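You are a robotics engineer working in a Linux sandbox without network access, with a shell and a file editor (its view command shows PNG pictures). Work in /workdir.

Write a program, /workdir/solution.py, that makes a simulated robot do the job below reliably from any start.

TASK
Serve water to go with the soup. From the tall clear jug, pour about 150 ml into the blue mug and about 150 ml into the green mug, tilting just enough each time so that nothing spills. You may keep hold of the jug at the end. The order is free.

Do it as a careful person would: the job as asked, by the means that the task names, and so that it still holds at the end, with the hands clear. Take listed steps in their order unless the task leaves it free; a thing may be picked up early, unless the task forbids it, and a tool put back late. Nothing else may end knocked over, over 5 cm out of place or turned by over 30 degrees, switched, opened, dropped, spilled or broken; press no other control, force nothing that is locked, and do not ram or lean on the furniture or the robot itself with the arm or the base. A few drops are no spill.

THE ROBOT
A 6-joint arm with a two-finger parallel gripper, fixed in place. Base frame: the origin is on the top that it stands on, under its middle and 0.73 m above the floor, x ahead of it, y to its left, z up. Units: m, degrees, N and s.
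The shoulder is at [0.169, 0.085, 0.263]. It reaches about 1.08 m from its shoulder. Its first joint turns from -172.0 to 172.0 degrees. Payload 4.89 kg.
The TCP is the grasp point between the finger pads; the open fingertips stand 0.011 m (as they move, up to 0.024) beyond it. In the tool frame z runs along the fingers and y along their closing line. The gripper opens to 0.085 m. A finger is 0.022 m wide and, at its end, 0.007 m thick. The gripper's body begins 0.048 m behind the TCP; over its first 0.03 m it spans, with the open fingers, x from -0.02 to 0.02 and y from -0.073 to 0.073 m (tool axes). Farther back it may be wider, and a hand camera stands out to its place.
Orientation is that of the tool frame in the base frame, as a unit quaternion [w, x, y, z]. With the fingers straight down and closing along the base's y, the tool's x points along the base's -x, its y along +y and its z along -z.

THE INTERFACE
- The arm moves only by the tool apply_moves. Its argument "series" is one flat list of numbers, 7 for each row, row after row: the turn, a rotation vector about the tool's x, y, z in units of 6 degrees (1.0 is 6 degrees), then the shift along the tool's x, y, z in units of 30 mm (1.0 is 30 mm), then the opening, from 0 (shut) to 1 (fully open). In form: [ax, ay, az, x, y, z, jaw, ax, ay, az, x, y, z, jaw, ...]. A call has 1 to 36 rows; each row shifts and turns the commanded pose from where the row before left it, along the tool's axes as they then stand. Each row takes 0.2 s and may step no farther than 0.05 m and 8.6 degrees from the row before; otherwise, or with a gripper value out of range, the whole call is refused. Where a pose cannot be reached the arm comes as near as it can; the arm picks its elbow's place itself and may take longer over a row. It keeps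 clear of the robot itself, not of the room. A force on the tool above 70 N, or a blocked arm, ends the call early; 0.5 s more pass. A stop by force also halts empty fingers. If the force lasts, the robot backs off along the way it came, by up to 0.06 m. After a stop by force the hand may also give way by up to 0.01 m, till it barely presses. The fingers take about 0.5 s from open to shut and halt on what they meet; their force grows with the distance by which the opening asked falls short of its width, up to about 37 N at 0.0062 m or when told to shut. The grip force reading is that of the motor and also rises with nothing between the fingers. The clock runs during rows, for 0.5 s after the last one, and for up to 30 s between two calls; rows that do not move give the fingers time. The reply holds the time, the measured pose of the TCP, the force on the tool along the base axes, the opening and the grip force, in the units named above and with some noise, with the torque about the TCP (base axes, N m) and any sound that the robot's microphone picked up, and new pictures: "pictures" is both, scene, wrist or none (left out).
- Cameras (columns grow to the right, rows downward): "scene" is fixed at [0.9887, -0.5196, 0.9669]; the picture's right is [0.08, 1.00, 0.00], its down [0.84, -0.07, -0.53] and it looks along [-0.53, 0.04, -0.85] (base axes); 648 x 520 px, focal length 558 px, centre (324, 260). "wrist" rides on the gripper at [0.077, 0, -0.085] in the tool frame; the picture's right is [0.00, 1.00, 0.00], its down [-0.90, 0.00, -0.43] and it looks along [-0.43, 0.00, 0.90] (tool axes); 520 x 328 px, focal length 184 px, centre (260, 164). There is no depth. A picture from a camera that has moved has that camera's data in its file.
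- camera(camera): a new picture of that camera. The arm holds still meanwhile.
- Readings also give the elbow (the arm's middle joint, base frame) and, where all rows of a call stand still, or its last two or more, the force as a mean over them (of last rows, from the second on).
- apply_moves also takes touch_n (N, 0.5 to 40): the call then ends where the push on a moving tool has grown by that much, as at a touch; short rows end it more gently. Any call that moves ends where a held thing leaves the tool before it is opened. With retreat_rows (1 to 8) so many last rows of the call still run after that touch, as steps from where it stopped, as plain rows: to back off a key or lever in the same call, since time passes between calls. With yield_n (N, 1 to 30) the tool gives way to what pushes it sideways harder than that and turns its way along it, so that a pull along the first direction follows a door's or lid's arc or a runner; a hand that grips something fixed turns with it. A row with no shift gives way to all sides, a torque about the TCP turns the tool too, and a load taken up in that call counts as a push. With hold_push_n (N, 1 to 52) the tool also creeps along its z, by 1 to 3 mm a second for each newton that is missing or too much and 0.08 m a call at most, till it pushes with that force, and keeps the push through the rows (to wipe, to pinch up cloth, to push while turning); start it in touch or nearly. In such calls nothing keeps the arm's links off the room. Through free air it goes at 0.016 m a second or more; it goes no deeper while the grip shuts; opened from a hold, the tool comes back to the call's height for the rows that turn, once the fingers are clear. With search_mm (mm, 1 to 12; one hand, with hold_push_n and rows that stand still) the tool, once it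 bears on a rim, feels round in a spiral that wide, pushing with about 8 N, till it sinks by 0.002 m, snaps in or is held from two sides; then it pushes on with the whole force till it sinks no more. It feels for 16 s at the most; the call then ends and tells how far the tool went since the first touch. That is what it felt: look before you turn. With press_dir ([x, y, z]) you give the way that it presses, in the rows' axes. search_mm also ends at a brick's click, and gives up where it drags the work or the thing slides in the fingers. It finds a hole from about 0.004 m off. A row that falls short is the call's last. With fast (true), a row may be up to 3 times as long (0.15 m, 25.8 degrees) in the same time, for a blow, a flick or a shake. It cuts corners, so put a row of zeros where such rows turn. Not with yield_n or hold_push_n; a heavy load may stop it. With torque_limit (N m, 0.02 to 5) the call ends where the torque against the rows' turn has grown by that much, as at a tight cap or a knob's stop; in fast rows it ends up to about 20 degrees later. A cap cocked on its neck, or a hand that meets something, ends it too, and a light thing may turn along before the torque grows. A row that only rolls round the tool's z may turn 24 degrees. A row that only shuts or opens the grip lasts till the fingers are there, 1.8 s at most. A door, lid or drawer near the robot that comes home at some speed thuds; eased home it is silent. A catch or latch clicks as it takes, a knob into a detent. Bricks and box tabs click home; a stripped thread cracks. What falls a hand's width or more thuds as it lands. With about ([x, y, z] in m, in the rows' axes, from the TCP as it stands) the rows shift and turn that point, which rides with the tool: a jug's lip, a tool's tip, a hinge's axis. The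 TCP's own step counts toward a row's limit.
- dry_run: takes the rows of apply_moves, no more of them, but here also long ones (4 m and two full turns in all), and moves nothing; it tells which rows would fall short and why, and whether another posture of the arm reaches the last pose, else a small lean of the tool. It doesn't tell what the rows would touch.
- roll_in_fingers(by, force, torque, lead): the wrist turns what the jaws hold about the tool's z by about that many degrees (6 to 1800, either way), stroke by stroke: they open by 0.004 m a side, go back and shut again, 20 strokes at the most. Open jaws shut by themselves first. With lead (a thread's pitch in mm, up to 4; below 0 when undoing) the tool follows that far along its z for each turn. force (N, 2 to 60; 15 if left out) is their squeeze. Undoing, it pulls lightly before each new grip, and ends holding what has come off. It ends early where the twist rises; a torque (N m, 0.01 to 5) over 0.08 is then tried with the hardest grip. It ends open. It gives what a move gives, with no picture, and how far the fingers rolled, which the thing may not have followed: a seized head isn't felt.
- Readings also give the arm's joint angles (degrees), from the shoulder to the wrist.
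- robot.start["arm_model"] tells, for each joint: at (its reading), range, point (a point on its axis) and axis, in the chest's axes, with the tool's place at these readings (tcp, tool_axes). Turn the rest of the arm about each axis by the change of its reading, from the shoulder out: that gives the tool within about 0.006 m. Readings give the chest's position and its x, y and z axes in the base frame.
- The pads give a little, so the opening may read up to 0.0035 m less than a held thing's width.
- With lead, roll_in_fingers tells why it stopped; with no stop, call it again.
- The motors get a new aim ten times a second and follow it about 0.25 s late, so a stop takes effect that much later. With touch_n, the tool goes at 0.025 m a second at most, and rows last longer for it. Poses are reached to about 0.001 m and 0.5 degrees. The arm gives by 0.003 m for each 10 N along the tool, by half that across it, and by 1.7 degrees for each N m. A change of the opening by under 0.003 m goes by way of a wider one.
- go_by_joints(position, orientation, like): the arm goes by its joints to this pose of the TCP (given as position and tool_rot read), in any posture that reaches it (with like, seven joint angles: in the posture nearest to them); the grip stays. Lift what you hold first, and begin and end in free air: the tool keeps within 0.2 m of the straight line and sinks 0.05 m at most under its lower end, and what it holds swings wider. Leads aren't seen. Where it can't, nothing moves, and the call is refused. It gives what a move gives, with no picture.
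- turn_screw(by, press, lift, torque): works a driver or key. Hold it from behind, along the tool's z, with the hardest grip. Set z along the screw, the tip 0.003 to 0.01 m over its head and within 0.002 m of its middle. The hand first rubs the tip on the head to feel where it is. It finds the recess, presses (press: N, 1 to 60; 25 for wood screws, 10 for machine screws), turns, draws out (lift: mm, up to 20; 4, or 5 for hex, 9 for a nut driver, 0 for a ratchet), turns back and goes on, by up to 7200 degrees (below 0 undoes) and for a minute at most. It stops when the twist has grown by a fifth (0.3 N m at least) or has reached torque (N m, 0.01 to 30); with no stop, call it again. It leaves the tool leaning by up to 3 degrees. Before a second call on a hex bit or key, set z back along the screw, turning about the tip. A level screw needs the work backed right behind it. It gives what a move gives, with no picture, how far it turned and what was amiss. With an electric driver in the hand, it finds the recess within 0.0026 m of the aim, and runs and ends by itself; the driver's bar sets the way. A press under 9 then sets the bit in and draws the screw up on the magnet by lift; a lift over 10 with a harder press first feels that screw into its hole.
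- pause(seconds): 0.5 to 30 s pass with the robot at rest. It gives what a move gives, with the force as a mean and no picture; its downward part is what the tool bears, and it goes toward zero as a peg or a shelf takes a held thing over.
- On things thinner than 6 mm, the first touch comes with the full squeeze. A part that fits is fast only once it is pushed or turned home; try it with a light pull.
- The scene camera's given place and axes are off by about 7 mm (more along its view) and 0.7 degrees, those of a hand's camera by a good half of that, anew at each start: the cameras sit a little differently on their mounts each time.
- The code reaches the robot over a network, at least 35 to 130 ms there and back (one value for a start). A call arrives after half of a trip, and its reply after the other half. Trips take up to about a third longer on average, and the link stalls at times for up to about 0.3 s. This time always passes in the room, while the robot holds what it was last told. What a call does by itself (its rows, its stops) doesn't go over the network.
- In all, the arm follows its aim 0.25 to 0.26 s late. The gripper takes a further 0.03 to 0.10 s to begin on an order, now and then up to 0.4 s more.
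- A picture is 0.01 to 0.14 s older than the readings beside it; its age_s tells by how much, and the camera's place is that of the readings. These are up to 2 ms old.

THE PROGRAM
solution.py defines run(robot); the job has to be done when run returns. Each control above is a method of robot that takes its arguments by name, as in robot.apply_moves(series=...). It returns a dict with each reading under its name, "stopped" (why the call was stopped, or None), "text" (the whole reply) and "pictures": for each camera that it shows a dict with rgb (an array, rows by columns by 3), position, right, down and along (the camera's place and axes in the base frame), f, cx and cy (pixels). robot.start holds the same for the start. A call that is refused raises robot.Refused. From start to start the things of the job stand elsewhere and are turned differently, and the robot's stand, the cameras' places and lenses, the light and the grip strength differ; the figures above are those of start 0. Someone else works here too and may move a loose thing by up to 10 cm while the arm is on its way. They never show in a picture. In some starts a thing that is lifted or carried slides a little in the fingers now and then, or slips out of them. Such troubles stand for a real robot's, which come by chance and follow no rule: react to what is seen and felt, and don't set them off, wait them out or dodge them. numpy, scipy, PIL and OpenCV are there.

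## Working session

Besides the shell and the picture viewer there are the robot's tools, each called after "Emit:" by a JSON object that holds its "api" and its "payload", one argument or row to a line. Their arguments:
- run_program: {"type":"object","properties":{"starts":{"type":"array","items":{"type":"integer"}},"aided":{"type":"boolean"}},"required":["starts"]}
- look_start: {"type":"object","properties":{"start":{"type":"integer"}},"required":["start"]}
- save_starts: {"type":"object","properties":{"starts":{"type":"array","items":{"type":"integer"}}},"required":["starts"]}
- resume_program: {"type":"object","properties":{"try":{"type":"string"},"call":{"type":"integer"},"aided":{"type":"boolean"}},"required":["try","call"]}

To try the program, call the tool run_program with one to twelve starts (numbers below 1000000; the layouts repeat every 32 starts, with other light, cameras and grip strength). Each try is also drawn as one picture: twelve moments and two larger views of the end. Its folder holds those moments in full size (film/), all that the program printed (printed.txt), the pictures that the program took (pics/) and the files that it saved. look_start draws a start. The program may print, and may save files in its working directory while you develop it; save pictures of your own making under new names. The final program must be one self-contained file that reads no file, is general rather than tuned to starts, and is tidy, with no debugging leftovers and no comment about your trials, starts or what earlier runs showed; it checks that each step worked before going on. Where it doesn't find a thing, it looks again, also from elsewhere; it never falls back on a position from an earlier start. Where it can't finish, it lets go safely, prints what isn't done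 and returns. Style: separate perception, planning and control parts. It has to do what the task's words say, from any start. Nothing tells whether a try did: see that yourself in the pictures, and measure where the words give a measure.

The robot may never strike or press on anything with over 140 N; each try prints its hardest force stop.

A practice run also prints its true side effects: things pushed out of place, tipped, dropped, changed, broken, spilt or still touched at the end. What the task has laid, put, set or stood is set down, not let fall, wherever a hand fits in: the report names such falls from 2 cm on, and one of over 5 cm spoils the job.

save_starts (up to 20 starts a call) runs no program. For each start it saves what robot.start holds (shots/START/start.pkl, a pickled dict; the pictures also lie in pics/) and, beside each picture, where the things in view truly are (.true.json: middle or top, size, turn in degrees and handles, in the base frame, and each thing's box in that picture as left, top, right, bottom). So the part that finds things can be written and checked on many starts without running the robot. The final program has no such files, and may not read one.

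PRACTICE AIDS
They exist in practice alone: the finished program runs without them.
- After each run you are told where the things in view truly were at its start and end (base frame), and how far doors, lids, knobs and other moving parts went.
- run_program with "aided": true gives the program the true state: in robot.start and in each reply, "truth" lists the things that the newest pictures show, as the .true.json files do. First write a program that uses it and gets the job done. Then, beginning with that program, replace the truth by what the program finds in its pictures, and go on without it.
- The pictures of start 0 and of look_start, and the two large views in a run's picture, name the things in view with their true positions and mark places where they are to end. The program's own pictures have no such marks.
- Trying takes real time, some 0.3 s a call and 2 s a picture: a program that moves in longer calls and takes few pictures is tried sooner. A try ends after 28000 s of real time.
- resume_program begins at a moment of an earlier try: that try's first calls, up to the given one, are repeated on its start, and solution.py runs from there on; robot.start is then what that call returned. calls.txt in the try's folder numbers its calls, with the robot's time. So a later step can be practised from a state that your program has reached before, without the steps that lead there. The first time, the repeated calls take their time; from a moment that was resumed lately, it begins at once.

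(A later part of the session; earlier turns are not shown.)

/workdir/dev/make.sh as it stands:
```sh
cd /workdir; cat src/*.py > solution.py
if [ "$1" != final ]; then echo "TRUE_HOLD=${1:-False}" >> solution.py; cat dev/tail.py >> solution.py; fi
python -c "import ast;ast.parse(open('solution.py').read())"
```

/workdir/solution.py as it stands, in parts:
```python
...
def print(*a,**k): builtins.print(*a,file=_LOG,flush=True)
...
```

Emit:
{"api": "run_program", "payload": {
  "starts": [3324,3138,1346,3184],
  "aided": true
}}

```text
start 3324: the program ran to its end; ended at 463 s after 145 calls; force stops 0; side effects: none; picture: runs/026_start3324/film.png
truly, at the start (base frame, m): water jug middle [0.64, -0.494, 0.105], turned -59.0 degrees; mug middle [0.505, -0.638, 0.048], turned 124.0 degrees; mug middle [0.282, -0.239, 0.048], turned 57.0 degrees; marrow piece middle [0.034, -0.506, 0.094], turned 135.0 degrees; green pepper piece middle [0.034, -0.551, 0.094], turned 135.0 degrees; marrow piece middle [0.054, -0.567, 0.093], turned 135.0 degrees; tomato piece middle [0.01, -0.552, 0.095], turned 135.0 degrees; tomato piece middle [0.006, -0.521, 0.091], turned 135.0 degrees; marrow piece middle [-0.012, -0.493, 0.093], turned 135.0 degrees; marrow piece middle [-0.022, -0.475, 0.094], turned 135.0 degrees; marrow piece middle [0.032, -0.598, 0.092], turned 135.0 degrees; onion piece middle [0.003, -0.602, 0.093], turned 135.0 degrees; marrow piece middle [-0.038, -0.548, 0.095], turned 135.0 degrees; tomato piece middle [-0.041, -0.523, 0.092], turned 135.0 degrees; tomato piece middle [-0.021, -0.576, 0.09], turned 135.0 degrees; bottle cap middle [0.006, -0.709, 0.137], turned 132.0 degrees
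truly, at the end (base frame, m): water jug middle [0.41, -0.416, 0.105], turned -27.0 degrees; mug middle [0.505, -0.638, 0.048], turned 124.0 degrees; mug middle [0.282, -0.239, 0.048], turned 57.0 degrees; soup bowl middle [0.195, -0.54, 0.028], turned 135.0 degrees; soup spoon middle [0.175, -0.521, 0.038], turned 132.0 degrees; tumbler middle [0.424, -0.778, 0.046], turned 135.0 degrees
157 153

start 3138: the program ran to its end; ended at 453 s after 124 calls; force stops 0; side effects: none; picture: runs/026_start3138/film.png
truly, at the start (base frame, m): water jug middle [0.641, -0.669, 0.105], turned 50.0 degrees; mug middle [0.311, -0.444, 0.048], turned -54.0 degrees; mug middle [0.18, -0.273, 0.048], turned -25.0 degrees
truly, at the end (base frame, m): water jug middle [0.514, -0.46, 0.105], turned 62.0 degrees; mug middle [0.311, -0.444, 0.048], turned -54.0 degrees; mug middle [0.18, -0.273, 0.048], turned -25.0 degrees
157 144

start 1346: the program ran to its end; ended at 636 s after 198 calls; force stops 0; side effects: none; picture: runs/026_start1346/film.png
truly, at the start (base frame, m): water jug middle [0.641, -0.669, 0.105], turned 50.0 degrees; mug middle [0.311, -0.444, 0.048], turned -54.0 degrees; mug middle [0.18, -0.273, 0.048], turned -25.0 degrees
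truly, at the end (base frame, m): water jug middle [0.536, -0.539, 0.105], turned -63.0 degrees; mug middle [0.311, -0.444, 0.048], turned -54.0 degrees; soup bowl middle [0.195, -0.61, 0.028], turned 135.0 degrees; soup spoon middle [0.175, -0.592, 0.038], turned 132.0 degrees
152 152

start 3184: the program ran to its end; ended at 587 s after 199 calls; force stops 0; side effects: none; picture: runs/026_start3184/film.png
truly, at the start (base frame, m): water jug middle [0.407, -0.721, 0.105], turned 128.0 degrees; mug middle [0.51, -0.563, 0.048], turned 97.0 degrees; mug middle [0.528, -0.369, 0.048], turned -3.0 degrees; soup spoon middle [0.246, -0.592, 0.038], turned 132.0 degrees; soup bowl middle [0.265, -0.61, 0.028], turned 135.0 degrees; bread slice middle [0.138, -0.508, 0.039]; bread plate middle [0.156, -0.503, 0.019], turned 135.0 degrees; bread slice middle [0.162, -0.541, 0.03]; marrow piece middle [0.105, -0.577, 0.094], turned 135.0 degrees; marrow piece middle [0.117, -0.594, 0.094], turned 135.0 degrees
truly, at the end (base frame, m): water jug middle [0.687, -0.732, 0.105], turned -121.0 degrees; mug middle [0.51, -0.563, 0.048], turned 97.0 degrees; mug middle [0.528, -0.369, 0.048], turned -3.0 degrees; tumbler middle [0.615, -0.898, 0.046], turned 135.0 degrees; tumbler middle [0.495, -0.849, 0.046], turned 135.0 degrees
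160 161
```

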